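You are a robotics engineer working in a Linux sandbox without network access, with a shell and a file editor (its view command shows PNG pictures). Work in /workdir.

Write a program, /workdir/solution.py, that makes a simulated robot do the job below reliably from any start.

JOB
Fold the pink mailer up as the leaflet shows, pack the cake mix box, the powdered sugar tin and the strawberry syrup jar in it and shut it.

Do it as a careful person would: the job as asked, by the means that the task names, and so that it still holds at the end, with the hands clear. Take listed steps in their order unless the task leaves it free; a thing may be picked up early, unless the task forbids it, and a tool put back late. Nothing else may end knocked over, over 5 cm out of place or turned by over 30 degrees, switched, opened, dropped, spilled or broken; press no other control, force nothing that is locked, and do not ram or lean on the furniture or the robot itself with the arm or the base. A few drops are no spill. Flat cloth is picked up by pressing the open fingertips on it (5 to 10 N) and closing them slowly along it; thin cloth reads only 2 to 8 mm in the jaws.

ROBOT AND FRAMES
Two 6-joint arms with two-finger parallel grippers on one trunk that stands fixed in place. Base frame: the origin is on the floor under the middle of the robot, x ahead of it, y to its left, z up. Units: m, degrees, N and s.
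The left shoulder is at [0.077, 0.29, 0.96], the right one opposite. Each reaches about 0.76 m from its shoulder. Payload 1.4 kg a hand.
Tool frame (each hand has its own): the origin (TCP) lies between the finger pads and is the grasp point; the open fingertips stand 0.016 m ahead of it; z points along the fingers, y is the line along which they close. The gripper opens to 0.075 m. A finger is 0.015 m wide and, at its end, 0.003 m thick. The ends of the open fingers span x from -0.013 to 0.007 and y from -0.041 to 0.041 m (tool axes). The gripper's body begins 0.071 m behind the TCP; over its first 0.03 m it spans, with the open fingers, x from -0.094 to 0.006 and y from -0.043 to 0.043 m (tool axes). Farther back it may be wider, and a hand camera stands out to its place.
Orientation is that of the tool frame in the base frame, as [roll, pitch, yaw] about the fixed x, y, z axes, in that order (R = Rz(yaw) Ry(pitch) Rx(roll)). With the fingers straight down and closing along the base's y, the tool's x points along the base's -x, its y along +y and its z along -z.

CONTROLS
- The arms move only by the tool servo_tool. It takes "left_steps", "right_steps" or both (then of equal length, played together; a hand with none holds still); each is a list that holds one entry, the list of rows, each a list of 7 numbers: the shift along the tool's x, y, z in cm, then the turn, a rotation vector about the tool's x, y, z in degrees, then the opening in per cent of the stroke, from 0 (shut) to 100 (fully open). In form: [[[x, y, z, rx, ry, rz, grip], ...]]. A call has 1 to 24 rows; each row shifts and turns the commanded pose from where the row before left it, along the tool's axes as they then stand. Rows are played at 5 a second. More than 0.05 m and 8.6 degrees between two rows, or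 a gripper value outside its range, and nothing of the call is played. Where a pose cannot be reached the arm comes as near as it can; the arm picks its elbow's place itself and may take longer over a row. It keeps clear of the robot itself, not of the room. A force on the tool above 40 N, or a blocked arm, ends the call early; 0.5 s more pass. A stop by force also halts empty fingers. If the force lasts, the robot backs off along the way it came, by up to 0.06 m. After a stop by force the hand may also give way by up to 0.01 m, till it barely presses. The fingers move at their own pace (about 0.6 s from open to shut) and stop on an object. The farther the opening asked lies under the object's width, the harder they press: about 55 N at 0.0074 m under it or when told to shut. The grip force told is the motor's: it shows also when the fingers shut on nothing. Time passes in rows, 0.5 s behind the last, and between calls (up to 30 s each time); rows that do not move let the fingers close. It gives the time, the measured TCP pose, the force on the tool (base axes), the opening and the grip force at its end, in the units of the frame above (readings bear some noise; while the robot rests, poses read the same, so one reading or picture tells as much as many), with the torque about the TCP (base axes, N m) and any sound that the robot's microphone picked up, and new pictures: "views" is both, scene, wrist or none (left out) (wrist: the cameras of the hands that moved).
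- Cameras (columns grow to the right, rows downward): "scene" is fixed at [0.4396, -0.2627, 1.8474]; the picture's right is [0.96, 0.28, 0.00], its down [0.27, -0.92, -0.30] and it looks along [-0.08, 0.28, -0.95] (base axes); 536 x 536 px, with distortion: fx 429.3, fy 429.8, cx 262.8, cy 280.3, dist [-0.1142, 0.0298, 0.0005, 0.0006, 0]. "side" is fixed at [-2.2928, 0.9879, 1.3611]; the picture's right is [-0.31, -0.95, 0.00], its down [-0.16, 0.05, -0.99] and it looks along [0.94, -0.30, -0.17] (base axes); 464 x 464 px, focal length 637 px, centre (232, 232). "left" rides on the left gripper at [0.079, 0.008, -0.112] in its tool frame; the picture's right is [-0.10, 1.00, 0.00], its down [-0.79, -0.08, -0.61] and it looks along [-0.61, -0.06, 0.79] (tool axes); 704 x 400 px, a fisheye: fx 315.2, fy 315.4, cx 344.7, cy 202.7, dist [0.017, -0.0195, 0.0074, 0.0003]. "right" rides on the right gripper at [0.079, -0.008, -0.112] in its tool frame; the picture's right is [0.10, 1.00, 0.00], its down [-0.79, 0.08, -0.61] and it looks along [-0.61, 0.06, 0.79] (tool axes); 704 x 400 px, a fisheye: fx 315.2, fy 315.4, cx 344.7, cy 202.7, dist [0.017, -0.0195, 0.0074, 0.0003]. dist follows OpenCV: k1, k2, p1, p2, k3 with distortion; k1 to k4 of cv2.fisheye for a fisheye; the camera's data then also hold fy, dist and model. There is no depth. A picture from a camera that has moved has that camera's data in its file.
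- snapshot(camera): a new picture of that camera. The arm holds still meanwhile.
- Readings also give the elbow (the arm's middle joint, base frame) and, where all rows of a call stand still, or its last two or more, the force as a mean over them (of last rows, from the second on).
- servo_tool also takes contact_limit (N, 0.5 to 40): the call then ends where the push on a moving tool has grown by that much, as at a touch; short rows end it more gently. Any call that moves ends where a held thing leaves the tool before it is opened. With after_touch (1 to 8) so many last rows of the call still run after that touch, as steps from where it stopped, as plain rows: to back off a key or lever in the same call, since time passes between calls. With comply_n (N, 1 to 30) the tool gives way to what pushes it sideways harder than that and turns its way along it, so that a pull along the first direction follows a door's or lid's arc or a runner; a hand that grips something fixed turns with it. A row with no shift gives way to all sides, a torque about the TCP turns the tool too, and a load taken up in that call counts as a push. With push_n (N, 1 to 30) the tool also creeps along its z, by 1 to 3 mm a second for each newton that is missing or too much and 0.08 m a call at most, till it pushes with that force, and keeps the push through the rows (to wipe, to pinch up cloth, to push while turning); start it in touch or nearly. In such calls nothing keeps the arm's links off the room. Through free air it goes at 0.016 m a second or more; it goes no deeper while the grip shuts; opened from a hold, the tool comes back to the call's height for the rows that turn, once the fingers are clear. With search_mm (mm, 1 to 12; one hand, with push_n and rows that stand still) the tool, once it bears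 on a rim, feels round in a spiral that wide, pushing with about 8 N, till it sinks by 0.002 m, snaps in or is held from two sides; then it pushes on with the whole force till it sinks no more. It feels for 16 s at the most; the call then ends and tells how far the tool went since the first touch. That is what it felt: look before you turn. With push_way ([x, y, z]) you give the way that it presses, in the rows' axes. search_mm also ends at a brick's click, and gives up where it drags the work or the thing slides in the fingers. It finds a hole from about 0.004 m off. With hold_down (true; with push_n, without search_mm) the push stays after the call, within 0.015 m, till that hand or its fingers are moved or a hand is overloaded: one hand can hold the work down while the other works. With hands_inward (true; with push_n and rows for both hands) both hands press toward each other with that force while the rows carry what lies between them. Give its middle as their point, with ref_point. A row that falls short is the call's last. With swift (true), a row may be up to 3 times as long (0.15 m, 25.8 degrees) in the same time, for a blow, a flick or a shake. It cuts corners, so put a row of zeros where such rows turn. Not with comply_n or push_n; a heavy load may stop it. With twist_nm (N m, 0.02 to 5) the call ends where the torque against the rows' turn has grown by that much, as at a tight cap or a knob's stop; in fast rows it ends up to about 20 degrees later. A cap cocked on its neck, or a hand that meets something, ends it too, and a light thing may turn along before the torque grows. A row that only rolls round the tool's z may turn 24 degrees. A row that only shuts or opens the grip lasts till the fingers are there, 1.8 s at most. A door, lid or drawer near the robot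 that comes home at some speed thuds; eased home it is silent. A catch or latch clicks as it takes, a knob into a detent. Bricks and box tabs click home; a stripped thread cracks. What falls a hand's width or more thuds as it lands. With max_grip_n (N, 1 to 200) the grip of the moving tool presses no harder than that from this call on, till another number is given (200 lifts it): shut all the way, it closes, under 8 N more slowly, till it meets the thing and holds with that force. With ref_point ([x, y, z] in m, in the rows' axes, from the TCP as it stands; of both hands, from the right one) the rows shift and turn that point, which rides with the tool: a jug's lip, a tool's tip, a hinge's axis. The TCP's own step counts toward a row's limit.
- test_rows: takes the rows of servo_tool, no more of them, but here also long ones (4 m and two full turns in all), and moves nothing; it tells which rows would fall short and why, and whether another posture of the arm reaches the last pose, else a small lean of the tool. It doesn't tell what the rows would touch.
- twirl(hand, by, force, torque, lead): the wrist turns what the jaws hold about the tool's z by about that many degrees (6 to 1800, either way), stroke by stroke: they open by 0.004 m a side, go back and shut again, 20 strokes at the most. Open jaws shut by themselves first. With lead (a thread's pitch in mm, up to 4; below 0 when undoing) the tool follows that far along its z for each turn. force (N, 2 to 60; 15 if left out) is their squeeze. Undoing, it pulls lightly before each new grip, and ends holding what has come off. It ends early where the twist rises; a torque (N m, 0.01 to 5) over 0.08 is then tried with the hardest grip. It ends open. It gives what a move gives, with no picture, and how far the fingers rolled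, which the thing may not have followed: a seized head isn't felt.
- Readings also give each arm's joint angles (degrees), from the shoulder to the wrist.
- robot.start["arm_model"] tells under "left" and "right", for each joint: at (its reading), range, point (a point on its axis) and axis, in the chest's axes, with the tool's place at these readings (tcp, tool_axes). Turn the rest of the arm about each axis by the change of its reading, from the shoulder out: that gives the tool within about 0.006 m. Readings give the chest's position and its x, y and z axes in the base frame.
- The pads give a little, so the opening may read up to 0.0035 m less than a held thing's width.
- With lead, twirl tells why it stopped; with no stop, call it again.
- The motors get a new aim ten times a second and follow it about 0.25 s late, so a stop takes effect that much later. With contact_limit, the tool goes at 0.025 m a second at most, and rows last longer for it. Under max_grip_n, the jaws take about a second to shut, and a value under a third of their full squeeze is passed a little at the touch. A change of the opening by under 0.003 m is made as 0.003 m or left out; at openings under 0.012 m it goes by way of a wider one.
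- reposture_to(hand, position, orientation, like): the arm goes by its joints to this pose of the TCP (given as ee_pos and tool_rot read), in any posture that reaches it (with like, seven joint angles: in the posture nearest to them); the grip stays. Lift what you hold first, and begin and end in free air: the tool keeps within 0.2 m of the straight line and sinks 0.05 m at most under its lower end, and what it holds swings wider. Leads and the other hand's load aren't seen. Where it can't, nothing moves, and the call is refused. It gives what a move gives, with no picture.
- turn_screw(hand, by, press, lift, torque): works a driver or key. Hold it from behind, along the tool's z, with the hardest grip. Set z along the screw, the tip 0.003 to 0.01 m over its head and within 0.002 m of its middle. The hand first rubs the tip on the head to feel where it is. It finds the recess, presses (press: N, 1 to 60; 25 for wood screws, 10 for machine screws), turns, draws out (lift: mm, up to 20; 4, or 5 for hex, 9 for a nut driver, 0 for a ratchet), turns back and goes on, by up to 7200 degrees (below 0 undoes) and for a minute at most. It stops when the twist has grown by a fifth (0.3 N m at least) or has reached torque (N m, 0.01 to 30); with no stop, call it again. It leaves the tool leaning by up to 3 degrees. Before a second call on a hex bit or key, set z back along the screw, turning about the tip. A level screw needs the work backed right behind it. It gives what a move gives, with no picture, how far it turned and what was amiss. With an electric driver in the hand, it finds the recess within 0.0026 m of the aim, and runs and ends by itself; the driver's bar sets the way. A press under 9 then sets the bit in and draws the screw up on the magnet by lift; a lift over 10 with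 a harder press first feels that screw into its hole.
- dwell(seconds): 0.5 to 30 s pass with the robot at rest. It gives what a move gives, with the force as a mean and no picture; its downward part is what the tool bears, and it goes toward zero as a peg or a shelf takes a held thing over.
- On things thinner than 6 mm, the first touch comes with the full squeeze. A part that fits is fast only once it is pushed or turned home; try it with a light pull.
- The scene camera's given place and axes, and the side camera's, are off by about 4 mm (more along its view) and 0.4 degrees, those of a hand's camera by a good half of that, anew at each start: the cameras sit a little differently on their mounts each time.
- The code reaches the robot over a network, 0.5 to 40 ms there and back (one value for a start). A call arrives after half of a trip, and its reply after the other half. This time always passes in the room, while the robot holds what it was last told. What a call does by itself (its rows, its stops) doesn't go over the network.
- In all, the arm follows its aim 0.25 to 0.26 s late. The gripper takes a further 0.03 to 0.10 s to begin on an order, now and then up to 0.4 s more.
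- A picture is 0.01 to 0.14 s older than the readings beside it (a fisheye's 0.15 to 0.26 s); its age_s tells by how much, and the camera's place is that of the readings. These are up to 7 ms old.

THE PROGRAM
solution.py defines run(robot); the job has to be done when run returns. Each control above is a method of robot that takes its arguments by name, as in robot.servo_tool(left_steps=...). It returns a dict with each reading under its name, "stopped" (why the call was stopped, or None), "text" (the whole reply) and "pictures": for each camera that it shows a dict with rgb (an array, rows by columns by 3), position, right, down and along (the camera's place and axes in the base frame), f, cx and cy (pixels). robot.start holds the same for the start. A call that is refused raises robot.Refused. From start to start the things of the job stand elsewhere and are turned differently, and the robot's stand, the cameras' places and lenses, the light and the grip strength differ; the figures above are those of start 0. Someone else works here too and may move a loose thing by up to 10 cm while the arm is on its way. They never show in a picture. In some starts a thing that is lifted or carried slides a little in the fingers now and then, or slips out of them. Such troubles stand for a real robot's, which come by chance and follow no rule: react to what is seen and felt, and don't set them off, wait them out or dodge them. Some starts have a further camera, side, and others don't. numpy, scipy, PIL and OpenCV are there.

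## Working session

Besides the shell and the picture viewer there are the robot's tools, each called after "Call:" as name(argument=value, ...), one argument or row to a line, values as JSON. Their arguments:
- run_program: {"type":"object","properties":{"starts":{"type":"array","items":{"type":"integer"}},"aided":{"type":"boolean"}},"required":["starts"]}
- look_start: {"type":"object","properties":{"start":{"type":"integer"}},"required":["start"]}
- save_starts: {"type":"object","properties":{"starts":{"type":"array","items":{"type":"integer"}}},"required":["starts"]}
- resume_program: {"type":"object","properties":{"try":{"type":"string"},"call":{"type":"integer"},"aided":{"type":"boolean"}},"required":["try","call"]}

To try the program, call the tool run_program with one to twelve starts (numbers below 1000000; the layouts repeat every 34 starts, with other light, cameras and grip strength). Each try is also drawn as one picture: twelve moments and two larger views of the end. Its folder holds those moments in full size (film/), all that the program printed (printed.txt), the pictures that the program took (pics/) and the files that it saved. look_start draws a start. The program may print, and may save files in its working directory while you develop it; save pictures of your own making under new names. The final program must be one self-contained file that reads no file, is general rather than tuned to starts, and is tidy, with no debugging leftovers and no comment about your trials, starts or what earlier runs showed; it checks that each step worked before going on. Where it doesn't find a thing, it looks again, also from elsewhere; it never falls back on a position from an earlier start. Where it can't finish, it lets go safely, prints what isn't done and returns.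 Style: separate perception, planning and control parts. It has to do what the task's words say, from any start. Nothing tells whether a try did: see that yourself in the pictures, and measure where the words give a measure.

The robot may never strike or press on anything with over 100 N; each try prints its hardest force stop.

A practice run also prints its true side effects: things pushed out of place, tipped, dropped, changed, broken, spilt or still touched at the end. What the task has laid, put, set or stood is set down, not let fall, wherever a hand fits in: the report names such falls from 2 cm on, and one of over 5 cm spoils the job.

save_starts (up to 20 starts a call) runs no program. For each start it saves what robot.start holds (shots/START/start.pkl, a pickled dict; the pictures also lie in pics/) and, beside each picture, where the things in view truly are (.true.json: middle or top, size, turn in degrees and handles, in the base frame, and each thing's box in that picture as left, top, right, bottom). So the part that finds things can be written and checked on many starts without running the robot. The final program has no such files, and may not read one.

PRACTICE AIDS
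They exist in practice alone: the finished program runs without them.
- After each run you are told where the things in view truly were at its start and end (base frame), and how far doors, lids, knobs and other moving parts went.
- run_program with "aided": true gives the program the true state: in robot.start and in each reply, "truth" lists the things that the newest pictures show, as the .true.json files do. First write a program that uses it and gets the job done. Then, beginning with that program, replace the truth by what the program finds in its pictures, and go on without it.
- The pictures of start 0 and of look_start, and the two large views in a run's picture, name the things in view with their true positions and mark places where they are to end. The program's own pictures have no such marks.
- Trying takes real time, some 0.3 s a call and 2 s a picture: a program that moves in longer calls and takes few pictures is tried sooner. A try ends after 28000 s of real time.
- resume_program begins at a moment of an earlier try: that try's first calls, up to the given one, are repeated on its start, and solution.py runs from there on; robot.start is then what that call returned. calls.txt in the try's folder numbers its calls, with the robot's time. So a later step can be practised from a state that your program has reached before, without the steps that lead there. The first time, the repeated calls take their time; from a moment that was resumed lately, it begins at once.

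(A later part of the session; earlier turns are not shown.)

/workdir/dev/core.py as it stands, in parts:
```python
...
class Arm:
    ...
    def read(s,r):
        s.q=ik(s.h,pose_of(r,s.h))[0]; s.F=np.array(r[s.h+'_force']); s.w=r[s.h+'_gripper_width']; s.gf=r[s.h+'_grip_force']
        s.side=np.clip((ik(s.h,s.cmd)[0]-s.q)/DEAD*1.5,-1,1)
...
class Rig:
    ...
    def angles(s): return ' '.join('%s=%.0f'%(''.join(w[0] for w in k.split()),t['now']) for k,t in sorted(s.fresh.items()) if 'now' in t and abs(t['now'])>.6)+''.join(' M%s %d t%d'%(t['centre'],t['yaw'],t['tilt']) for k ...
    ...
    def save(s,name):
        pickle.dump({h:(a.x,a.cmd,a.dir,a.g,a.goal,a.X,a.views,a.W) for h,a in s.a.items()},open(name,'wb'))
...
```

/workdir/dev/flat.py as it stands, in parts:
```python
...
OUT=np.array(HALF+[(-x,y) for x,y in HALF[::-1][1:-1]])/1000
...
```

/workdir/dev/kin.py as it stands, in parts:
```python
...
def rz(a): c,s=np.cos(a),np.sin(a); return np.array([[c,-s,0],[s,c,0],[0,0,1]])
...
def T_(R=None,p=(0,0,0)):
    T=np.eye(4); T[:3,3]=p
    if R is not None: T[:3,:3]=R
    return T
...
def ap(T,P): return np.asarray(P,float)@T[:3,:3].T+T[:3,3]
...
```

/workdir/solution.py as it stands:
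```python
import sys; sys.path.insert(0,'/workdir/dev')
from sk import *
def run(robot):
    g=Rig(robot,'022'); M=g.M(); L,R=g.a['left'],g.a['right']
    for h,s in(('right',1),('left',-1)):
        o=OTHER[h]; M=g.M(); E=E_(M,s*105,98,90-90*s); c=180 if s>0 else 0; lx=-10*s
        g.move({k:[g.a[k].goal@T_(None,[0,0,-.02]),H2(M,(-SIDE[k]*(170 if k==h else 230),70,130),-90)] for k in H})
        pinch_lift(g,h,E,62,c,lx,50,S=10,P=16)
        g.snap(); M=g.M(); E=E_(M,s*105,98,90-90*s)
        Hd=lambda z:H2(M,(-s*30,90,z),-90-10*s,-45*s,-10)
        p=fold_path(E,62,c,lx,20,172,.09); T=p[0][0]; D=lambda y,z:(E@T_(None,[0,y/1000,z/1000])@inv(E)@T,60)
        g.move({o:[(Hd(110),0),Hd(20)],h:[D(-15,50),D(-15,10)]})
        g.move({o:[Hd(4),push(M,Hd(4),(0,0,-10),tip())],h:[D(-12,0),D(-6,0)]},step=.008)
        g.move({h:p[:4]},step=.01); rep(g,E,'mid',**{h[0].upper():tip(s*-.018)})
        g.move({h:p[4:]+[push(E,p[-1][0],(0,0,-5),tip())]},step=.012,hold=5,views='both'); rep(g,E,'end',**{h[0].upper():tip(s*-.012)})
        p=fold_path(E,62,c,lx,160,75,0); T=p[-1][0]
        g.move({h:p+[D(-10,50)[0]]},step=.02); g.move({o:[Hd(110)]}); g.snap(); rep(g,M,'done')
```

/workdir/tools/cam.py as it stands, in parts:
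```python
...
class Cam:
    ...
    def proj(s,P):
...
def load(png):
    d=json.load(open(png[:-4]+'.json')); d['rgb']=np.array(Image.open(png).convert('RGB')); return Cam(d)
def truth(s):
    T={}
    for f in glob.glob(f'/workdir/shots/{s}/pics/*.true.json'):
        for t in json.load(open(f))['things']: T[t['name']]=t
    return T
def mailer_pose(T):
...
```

```bash
cd /workdir; cat tools/topall.py; python3 - <<'E'
import sys; sys.path[:0]=['tools','dev']
from cam import *
import numpy as np
for s in range(34):
    T=truth(s); p,th=mailer_pose(T)
    G=[T[k]['centre'][:2] if k in T else None for k in('cake mix box','powdered sugar tin','strawberry syrup jar')]
    print(s,np.round(p,2),round(np.degrees(th)),[g and np.round(g,2).tolist() for g in G],T.get('cake mix box',{}).get('yaw'))
E
```

```text
import sys; sys.path[:0]=['tools','dev']
from cam import *
ims=[]
S=[int(a) for a in sys.argv[1:]]
for s in S:
    c=load(glob.glob(f'shots/{s}/pics/*scene.png')[0])
    X,Y=np.meshgrid(np.linspace(1.05,-.05,275),np.linspace(.75,-.65,350),indexing='ij')
    u=c.proj(np.stack([X,Y,X*0+.74],-1)).astype(np.float32)
    im=cv2.remap(c.rgb,u[...,0],u[...,1],cv2.INTER_LINEAR)
    im=np.clip(im*(170/np.percentile(im[im.sum(2)>0],70)),0,255).astype(np.uint8)
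    px=lambda x,y:(int((.75-y)*250),int((1.05-x)*250))
    for y in(.3,-.3): cv2.circle(im,px(.06,y),4,(255,0,0),-1); cv2.circle(im,px(.06,y),137,(0,160,0),1)
    cv2.drawMarker(im,px(.37,0),(0,0,255),0,8)
    cv2.putText(im,str(s),(3,14),0,.5,(255,255,0),1); ims.append(im)
while len(ims)%5: ims.append(ims[0]*0)
Image.fromarray(np.vstack([np.hstack(ims[i:i+5]) for i in range(0,len(ims),5)])).save('v/m.png')
0 [0.26 0.18] -20 [[0.6, -0.23], [0.58, -0.14], [0.52, -0.08]] -155.0
1 [0.37 0.22] -109 [[0.48, -0.15], [0.48, -0.24], [0.52, -0.32]] 13.0
2 [0.38 0.11] -51 [[0.74, -0.2], [0.73, -0.11], [0.67, -0.04]] -159.0
3 [0.35 0.01] -45 [[0.66, -0.27], [0.69, -0.18], [0.67, -0.09]] 175.0
4 [0.37 0.14] -79 [[0.64, -0.19], [0.64, -0.1], [0.6, -0.03]] -167.0
5 [0.36 0.24] -13 [[0.6, -0.02], [0.62, -0.1], [0.69, -0.17]] 28.0
6 [0.28 0.2 ] -61 [[0.65, -0.02], [0.58, -0.08], [0.56, -0.17]] -37.0
7 [0.44 0.23] -51 [[0.54, -0.15], [0.58, -0.23], [0.66, -0.28]] 39.0
8 [0.3  0.06] -64 [[0.62, -0.11], [0.68, -0.19], [0.76, -0.22]] 49.0
9 [0.3  0.19] -71 [[0.61, -0.08], [0.67, -0.02], [0.7, 0.06]] 146.0
10 [0.36 0.15] -73 [[0.54, -0.16], [0.6, -0.22], [0.69, -0.25]] 54.0
11 [0.37 0.16] -62 [[0.38, -0.17], [0.46, -0.2], [0.55, -0.18]] 85.0
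12 [0.31 0.16] -114 [[0.57, -0.21], [0.49, -0.17], [0.4, -0.17]] -106.0
13 [0.33 0.17] -31 [[0.54, -0.1], [0.62, -0.06], [0.68, 0.01]] 128.0
14 [0.39 0.17] -80 [[0.72, -0.1], [0.63, -0.08], [0.55, -0.11]] -87.0
15 [ 0.29 -0.1 ] -125 [[0.47, -0.64], [0.42, -0.56], [0.35, -0.52]] -139.0
16 [0.35 0.13] -63 [[0.54, -0.14], [0.6, -0.2], [0.69, -0.23]] 56.0
17 [0.31 0.1 ] -67 [[0.69, -0.2], [0.73, -0.11], [0.73, -0.02]] 166.0
18 [0.35 0.19] -121 [[0.53, -0.24], [0.45, -0.2], [0.36, -0.2]] -105.0
19 [0.38 0.18] -23 [[0.7, -0.21], [0.73, -0.13], [0.72, -0.04]] 168.0
20 [0.35 0.19] -33 [[0.7, -0.18], [0.7, -0.09], [0.65, -0.01]] -167.0
21 [0.43 0.13] -39 [[0.56, -0.18], [0.63, -0.25], [0.71, -0.27]] 57.0
22 [0.4 0.2] -93 [[0.55, -0.14], [0.55, -0.24], [0.6, -0.31]] 13.0
23 [0.42 0.13] -23 [[0.64, -0.18], [0.71, -0.24], [0.8, -0.26]] 62.0
24 [0.32 0.04] -39 [[0.76, -0.23], [0.68, -0.19], [0.59, -0.2]] -103.0
25 [0.28 0.19] -11 [[0.64, -0.01], [0.58, -0.08], [0.56, -0.16]] -29.0
26 [0.35 0.22] -105 [[0.48, -0.14], [0.45, -0.23], [0.47, -0.32]] -5.0
27 [0.42 0.25] -120 [[0.39, -0.16], [0.42, -0.24], [0.49, -0.3]] 32.0
28 [0.36 0.19] -73 [[0.72, -0.13], [0.64, -0.08], [0.56, -0.08]] -109.0
29 [ 0.37 -0.02] -95 [[0.55, -0.51], [0.48, -0.45], [0.39, -0.44]] -116.0
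30 [0.36 0.04] -58 [[0.68, -0.32], [0.67, -0.23], [0.62, -0.16]] -163.0
31 [0.3  0.09] -24 [[0.68, -0.23], [0.61, -0.16], [0.53, -0.14]] -126.0
32 [0.29 0.11] -74 [[0.57, -0.12], [0.65, -0.17], [0.74, -0.17]] 70.0
33 [0.32 0.16] -49 [[0.75, -0.17], [0.69, -0.1], [0.61, -0.08]] -124.0
```

```bash
cd /workdir; cat > tools/topall.py <<'E'
import sys; sys.path[:0]=['tools','dev']
from cam import *
from flat import *
ims=[]
P=[float(v) for v in sys.argv[1].split(',')]; M=T_(rz(np.radians(P[2])),[P[0],P[1],0])
S=[int(a) for a in sys.argv[2:]] or range(34)
K=220
for s in S:
    c=load(glob.glob(f'shots/{s}/pics/*scene.png')[0])
    X,Y=np.meshgrid(np.linspace(1.0,0,K),np.linspace(.7,-.5,int(K*1.2)),indexing='ij')
    u=c.proj(np.stack([X,Y,X*0+.74],-1)).astype(np.float32)
    im=cv2.remap(c.rgb,u[...,0],u[...,1],cv2.INTER_LINEAR)
    im=np.clip(im*(170/np.percentile(im[im.sum(2)>0],70)),0,255).astype(np.uint8)
    px=lambda x,y:(int((.7-y)*K),int((1.0-x)*K))
    cv2.polylines(im,[np.array([px(*p[:2]) for p in ap(M,np.c_[OUT,OUT[:,0]*0])])],True,(0,0,255),1)
    cv2.putText(im,str(s),(3,14),0,.5,(255,255,0),1); ims.append(im)
while len(ims)%6: ims.append(ims[0]*0)
Image.fromarray(np.vstack([np.hstack(ims[i:i+6]) for i in range(0,len(ims),6)])).save('v/m.png')
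E
python3 tools/topall.py .35,.13,-70
```

```text
(no output)
```

View /workdir/v/m.png

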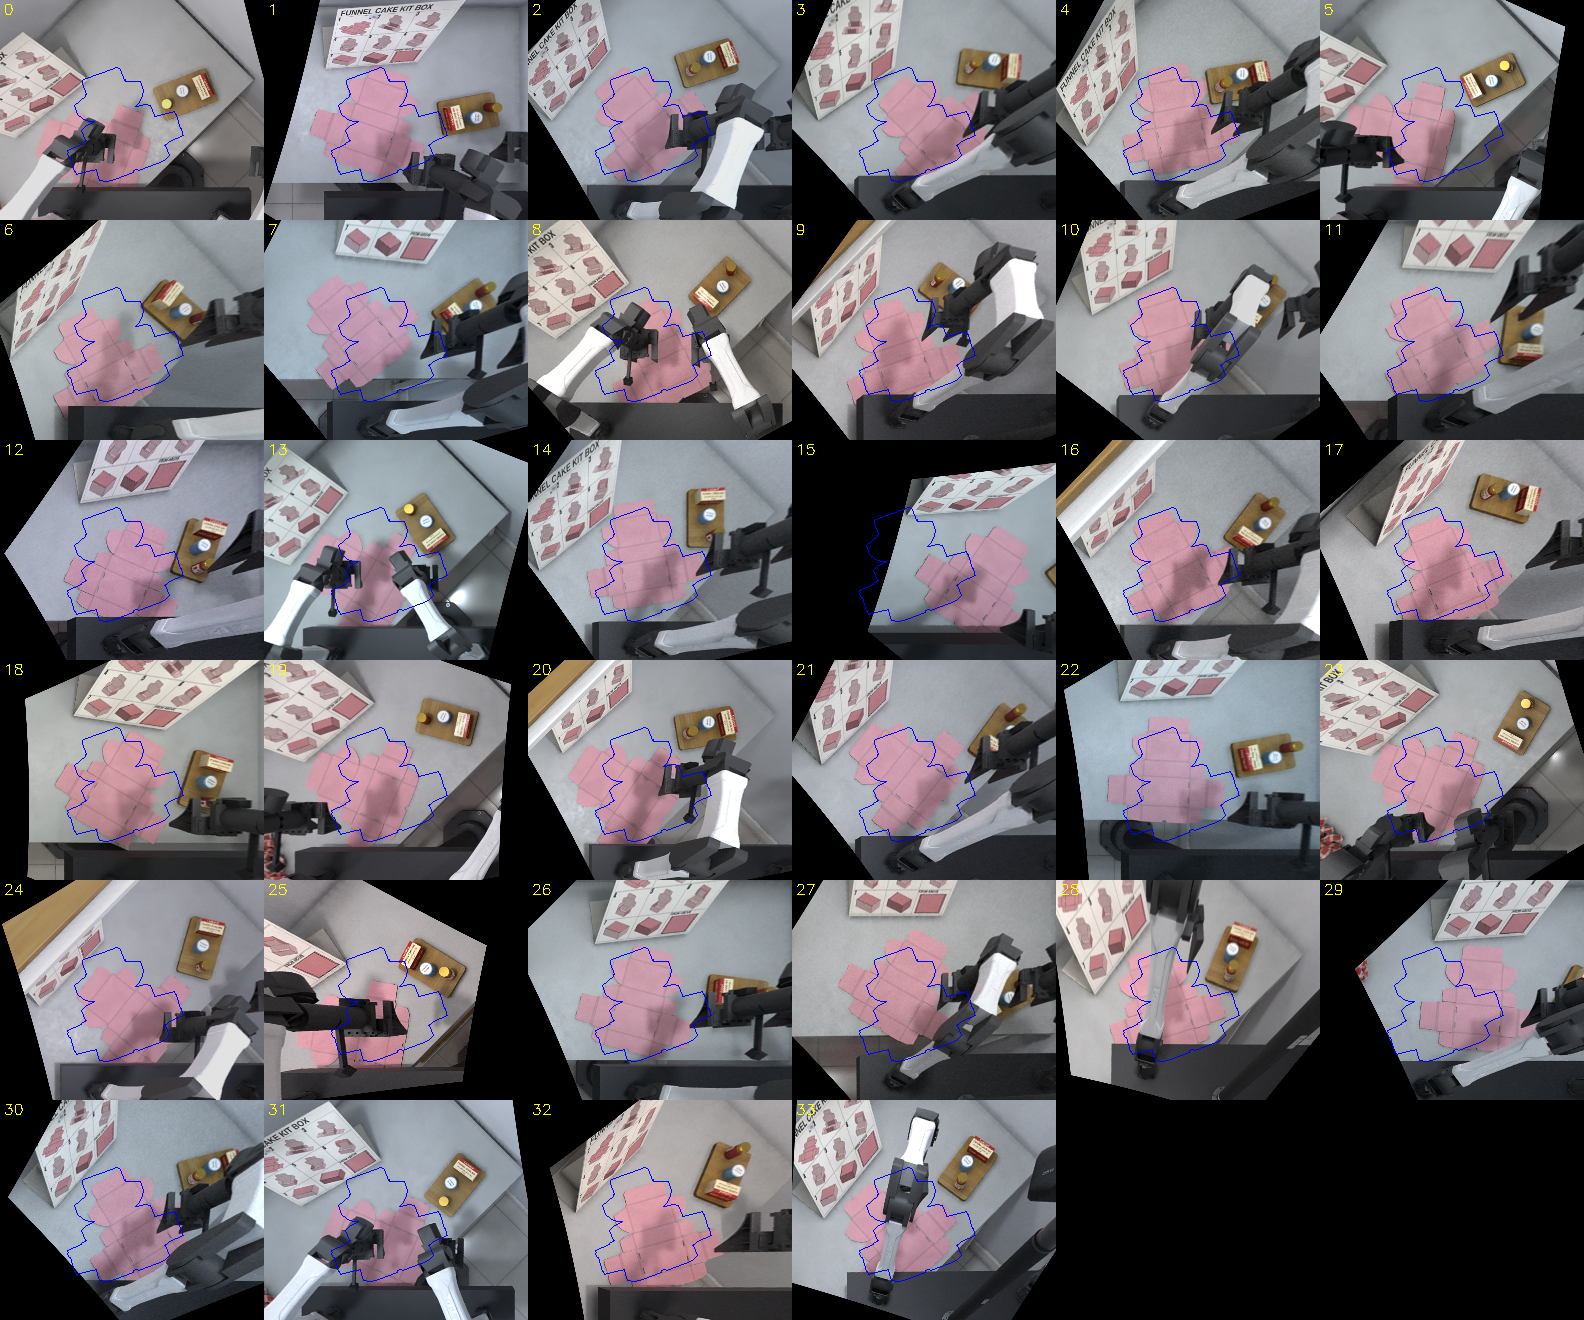

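```bash
cd /workdir
mkdir -p src; cat > src/a_geometry.py <<'E'
"""Fold the pink mailer as its leaflet shows, pack the three goods in it and shut it.

Parts: geometry, models of robot and mailer, perception, planning, control, the steps of the job.
Lengths are in millimetres and angles in degrees, except for joint angles (radians).
"""
from dataclasses import dataclass, field, replace
from itertools import product

import cv2
import numpy as np
from scipy.optimize import least_squares
from scipy.spatial.transform import Rotation


class Trouble(Exception):
    """A step could not be done as planned."""


# ---------------------------------------------------------------------------------------------
# Geometry
# ---------------------------------------------------------------------------------------------

def cos(a):
    return np.cos(np.radians(a))


def sin(a):
    return np.sin(np.radians(a))


def wrap(a):
    return (a + 180) % 360 - 180


def rx(a):
    c, s = cos(a), sin(a)
    return np.array([[1, 0, 0], [0, c, -s], [0, s, c]])


def ry(a):
    c, s = cos(a), sin(a)
    return np.array([[c, 0, s], [0, 1, 0], [-s, 0, c]])


def rz(a):
    c, s = cos(a), sin(a)
    return np.array([[c, -s, 0], [s, c, 0], [0, 0, 1]])


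def turn(vector):
    """The rotation matrix of a rotation vector."""
    return cv2.Rodrigues(np.radians(np.asarray(vector, float)))[0]


def turn_vector(R):
    return Rotation.from_matrix(R).as_rotvec(degrees=True)


def frame(R=None, p=(0, 0, 0)):
    T = np.eye(4)
    T[:3, 3] = p
    if R is not None:
        T[:3, :3] = R
    return T


def shift(x=0, y=0, z=0):
    return frame(None, (x, y, z))


def about(R, point):
    """The motion that turns by R about a point."""
    point = np.asarray(point, float)
    return frame(R, point - R @ point)


def inverse(T):
    return frame(T[:3, :3].T, -T[:3, :3].T @ T[:3, 3])


def apply(T, points):
    return np.asarray(points, float) @ T[:3, :3].T + T[:3, 3]


def heading(T):
    return np.degrees(np.arctan2(T[1, 0], T[0, 0]))


def blend(A, B, t):
    R = A[:3, :3] @ turn(turn_vector(A[:3, :3].T @ B[:3, :3]) * t)
    return frame(R, A[:3, 3] * (1 - t) + B[:3, 3] * t)


def apart(A, B):
    """Distance and angle between two poses."""
    c = (np.trace(A[:3, :3].T @ B[:3, :3]) - 1) / 2
    return np.linalg.norm(A[:3, 3] - B[:3, 3]), np.degrees(np.arccos(np.clip(c, -1, 1)))
E
cat > src/b_robot.py <<'E'
# ---------------------------------------------------------------------------------------------
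# Model of the robot
# ---------------------------------------------------------------------------------------------

HANDS = ('left', 'right')
OTHER = {'left': 'right', 'right': 'left'}
MOUNT = {'left': np.array([60., 300, 960]), 'right': np.array([60., -300, 960])}
UPPER_ARM, FOREARM, WRIST = 264, np.array([245., 0, 60]), 74
FLANGE_TO_TOOL = np.array([[0, 0, 1.], [0, 1, 0], [-1, 0, 0]])
WRIST_TO_TCP = np.array([44, 0, 166.3])
LOW = np.radians([-148, -88, -88, -88, -88, -118])
HIGH = np.radians([148, 118, 85, 88, 88, 118])
DOWN = np.diag([-1., 1, -1])
OPEN = 75
TABLE = 740


def links(hand, q):
    """Frames of the shoulder, the elbow, the forearm's end, the two wrist links and the tool."""
    a = np.degrees(q)
    R = rz(a[0])
    shoulder = MOUNT[hand] + 20 * R[:, 0]
    upper = R @ ry(a[1])
    elbow = shoulder + UPPER_ARM * upper[:, 2]
    fore = upper @ ry(a[2])
    end = elbow + fore @ FOREARM
    pitched = fore @ ry(a[3])
    centre = end + WRIST * pitched[:, 0]
    yawed = pitched @ rz(a[4])
    tool = yawed @ rx(a[5]) @ FLANGE_TO_TOOL
    return [frame(R, shoulder), frame(upper, elbow), frame(fore, end), frame(pitched, end),
            frame(yawed, centre), frame(tool, centre + tool @ WRIST_TO_TCP)]


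def forward(hand, q):
    return links(hand, q)[-1]


def joints_for(hand, T):
    """Joint angles for a tool pose, and the room (degrees) that they leave to the limits."""
    R = T[:3, :3]
    centre = T[:3, 3] - R @ WRIST_TO_TCP - MOUNT[hand]
    swing = np.arctan2(centre[1], centre[0])
    W = rz(-np.degrees(swing)) @ R @ FLANGE_TO_TOOL.T
    pitch = np.arctan2(-W[2, 0], W[0, 0])
    x, z = np.hypot(centre[0], centre[1]) - 20 - WRIST * np.cos(pitch), centre[2] + WRIST * np.sin(pitch)
    fore, span = np.linalg.norm(FOREARM), np.hypot(x, z)
    bend = np.arccos(np.clip((span ** 2 - UPPER_ARM ** 2 - fore ** 2) / (2 * UPPER_ARM * fore), -1, 1))
    shoulder = np.arctan2(x, z) - np.arctan2(fore * np.sin(bend), UPPER_ARM + fore * np.cos(bend))
    elbow = bend - np.arctan2(FOREARM[0], FOREARM[2])
    q = np.array([swing, shoulder, elbow, pitch - shoulder - elbow,
                  np.arcsin(np.clip(W[1, 0], -1, 1)), np.arctan2(-W[1, 2], W[1, 1])])
    return q, min(np.degrees(np.minimum(q - LOW, HIGH - q).min()), (UPPER_ARM + fore - span) * 0.35)


def jacobian(hand, q):
    """Shift (mm) and turn (rad) of the tool for each radian of each joint."""
    L = links(hand, q)
    axes = np.array([L[0][:3, 2], L[0][:3, 1], L[0][:3, 1], L[0][:3, 1], L[3][:3, 2], L[4][:3, 0]])
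    points = np.array([MOUNT[hand]] + [L[i][:3, 3] for i in (0, 1, 2, 4, 4)])
    return np.vstack([np.cross(axes, L[5][:3, 3] - points).T, axes.T])


def tip(y=0.0):
    """A point between the fingertips, in the tool frame."""
    return np.array([-3, y, 16.])


# Balls that cover an arm: link, centre, radius, and the finger that it rides on. The first ones,
# up to HAND_BALLS, lie within the finer outline of hand_points.
BALLS = np.array(
    [[5, x, s * y, z, r, s] for s in (1, -1)
     for x, y, z, r in [(-4, 4, 4, 8), (-12, 12, -24, 10), (-11, 24, -62, 14), (-93, 22, -61, 13)]] +
    [[5, -59, 45, -95, 14, 0], [5, -59, -45, -95, 14, 0], [5, 92, 0, -122, 16, 0], [5, 36, 0, -115, 13, 0],
     [5, -42, 0, -135, 30, 0], [4, 0, 0, 0, 38, 0], [3, 10, 0, 0, 54, 0], [3, 71, 0, 66, 41, 0],
     [2, -50, 0, -8, 40, 0], [2, -100, 0, -10, 33, 0], [2, -160, 0, -10, 34, 0], [2, -245, 0, -60, 45, 0]], float)
HAND_BALLS = 8
RADII = BALLS[:, 4]


def balls(chain, width):
    F = np.array(chain)[BALLS[:, 0].astype(int)]
    local = BALLS[:, 1:4] + np.outer(BALLS[:, 5], (0, width / 2, 0))
    return np.einsum('kij,kj->ki', F[:, :3, :3], local) + F[:, :3, 3]


def _finger_points():
    points = []
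    for z in (16, 8, 0, -9, -18, -28, -38, -48, -58):
        back = np.interp(-z, [-16, 38, 50], [-9, -57, -90])
        flare = np.interp(-z, [-16, 0, 20, 42, 58], [3, 7, 14, 28, 33])
        points += [(x, y, z) for x in np.linspace(back, 3, int((3 - back) / 12) + 1) for y in (0, flare)]
    return np.array(points)


FINGER = _finger_points()
PALM = np.array([(x, y, z) for x in np.linspace(-94, 5, 9) for y in np.linspace(-1, 1, 9) for z in (-62, -88)])


def hand_points(width):
    """Points on the two fingers and, after them, on the gripper's body, in the tool frame."""
    finger = FINGER + (0, width / 2, 0)
    palm = PALM * (1, 55, 1)
    palm[::2, 1] *= max(1, (width / 2 + 35) / 55)
    return np.vstack([finger, finger * (1, -1, 1), palm])
E
cat > src/c_mailer.py <<'E'
# ---------------------------------------------------------------------------------------------
# Model of the mailer
# Its frame lies on the table under the middle of the base: x to the right, y toward the lid.
# A side is 1 (right) or -1 (left). A crease's angle is 0 when flat and 90 in the finished box.
# ---------------------------------------------------------------------------------------------

CARD = 3
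SIDES = (1, -1)


@dataclass
class Panel:
    parent: object
    crease: tuple       # a point on the crease, in the flat blank
    outward: float      # heading from the crease to the free edge
    length: float
    outline: list


def _panels():
    def both(half):
        return half + [(-x, y) for x, y in half[::-1]]

    panels = {
        'base': Panel(None, (0, 0), 0, 0, both([(108.2, -66.5), (108.2, 66.5)])),
        'front': Panel('base', (0, -66.5), -90, 73, both([(1, -128.5), (7, -131), (11, -139.2), (105, -139.2), (105, -66.5)])),
        'back': Panel('base', (0, 66.5), 90, 73, both([(105, 66.5), (105, 139.4)])),
        'lid': Panel('back', (0, 139.4), 90, 130, both([(97, 139.4), (97, 269.5)])),
        'flap': Panel('lid', (0, 269.5), 90, 66.5, both([(92, 269.5), (92, 320), (88, 330), (78, 336)]))}
    for s in SIDES:
        for name, parent, crease, length, outline in [
                ('front ear', 'front', (105, -100), 62,
                 [(105, -137.5), (141, -135.5), (167, -121), (167, -74), (164, -70), (105, -70)]),
                ('back ear', 'back', (105, 100), 62,
                 [(105, 70), (164, 70), (167, 74), (167, 121), (141, 135.5), (105, 137.5)]),
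                ('outer', 'base', (108.2, 0), 73, [(108.2, -66.8), (181.3, -66.8), (181.3, 66.8), (108.2, 66.8)]),
                ('rim', ('outer', s), (181.3, 0), 6.7, [(181.3, -66.8), (188, -63), (188, 63), (181.3, 66.8)]),
                ('inner', ('rim', s), (188, 0), 71,
                 [(188, -63), (259, -60), (259, -46), (262, -44), (262, -24), (259, -22),
                  (259, 22), (262, 24), (262, 44), (259, 46), (259, 60), (188, 63)]),
                ('wing', 'lid', (97, 218), 64,
                 [(97, 141), (117, 149), (133, 159.5), (146, 174), (161, 197), (161, 240), (97, 262)])]:
            panels[name, s] = Panel(parent, (s * crease[0], crease[1]), 90 - 90 * s, length,
                                    [(s * x, y) for x, y in outline[::s]])
    return panels


PANELS = _panels()
NAMES = list(PANELS)
BOUNDS = np.array([[(*np.min(p.outline, 0), CARD / 2), (*np.max(p.outline, 0), CARD / 2)] for p in PANELS.values()])


@dataclass
class Mailer:
    pose: np.ndarray
    angles: dict = field(default_factory=dict)

    def angle(self, name):
        return self.angles.get(name, 0.0)

    def bent(self, angles):
        return Mailer(self.pose, {**self.angles, **angles})

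    def frames(self):
        """For each panel, the motion from its place in the flat blank to its place in the room."""
        frames = {}
        for name, p in PANELS.items():
            frames[name] = frames.get(p.parent, self.pose)
            if self.angle(name):
                axis = np.array([sin(p.outward), -cos(p.outward), 0])
                frames[name] = frames[name] @ about(turn(axis * self.angle(name)), (*p.crease, CARD / 2))
        return frames

    def crease(self, name):
        """A frame under a crease, fixed to the parent panel: x along it, the flat panel toward -y."""
        p = PANELS[name]
        return self.frames()[p.parent] @ frame(rz(p.outward + 90), (*p.crease, 0))
E
cat > /tmp/t.py <<'E'
exec(open('/workdir/src/a_geometry.py').read());exec(open('/workdir/src/b_robot.py').read());exec(open('/workdir/src/c_mailer.py').read())
import sys,time; sys.path.insert(0,'/workdir/dev'); import kin
q=np.array([.3,.4,.2,.5,-.3,.7])
print(forward('left',q)[:3,3],kin.fk('left',q)[:3,3]*1000,joints_for('left',forward('left',q)),np.abs(jacobian('left',q)/np.array([1000]*3+[1]*3)[:,None]-kin.jac('left',q)).max(),len(hand_points(20)))
t=time.time()
for i in range(1000): joints_for('left',forward('left',q))
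print(time.time()-t)
E
python3 /tmp/t.py; python3 -V; sed -n 1,12p runs/022_start29/calls.txt | cut -c1-200
```

```text
[485.27346968 408.4554601  884.0749201 ] [485.27346968 408.4554601  884.0749201 ] (array([ 0.3,  0.4,  0.2,  0.5, -0.3,  0.7]), np.float64(50.34968126227074)) 2.126363324209124e-06 326
0.10407090187072754
Python 3.13.15
1 3.8 s servo_tool
2 6.2 s servo_tool
3 9.3 s servo_tool
4 11.7 s servo_tool
5 15.4 s servo_tool
6 18.2 s servo_tool
7 22.6 s servo_tool
8 25.0 s servo_tool
9 25.0 s snapshot
10 28.4 s servo_tool
11 30.8 s servo_tool
12 32.1 s servo_tool
```

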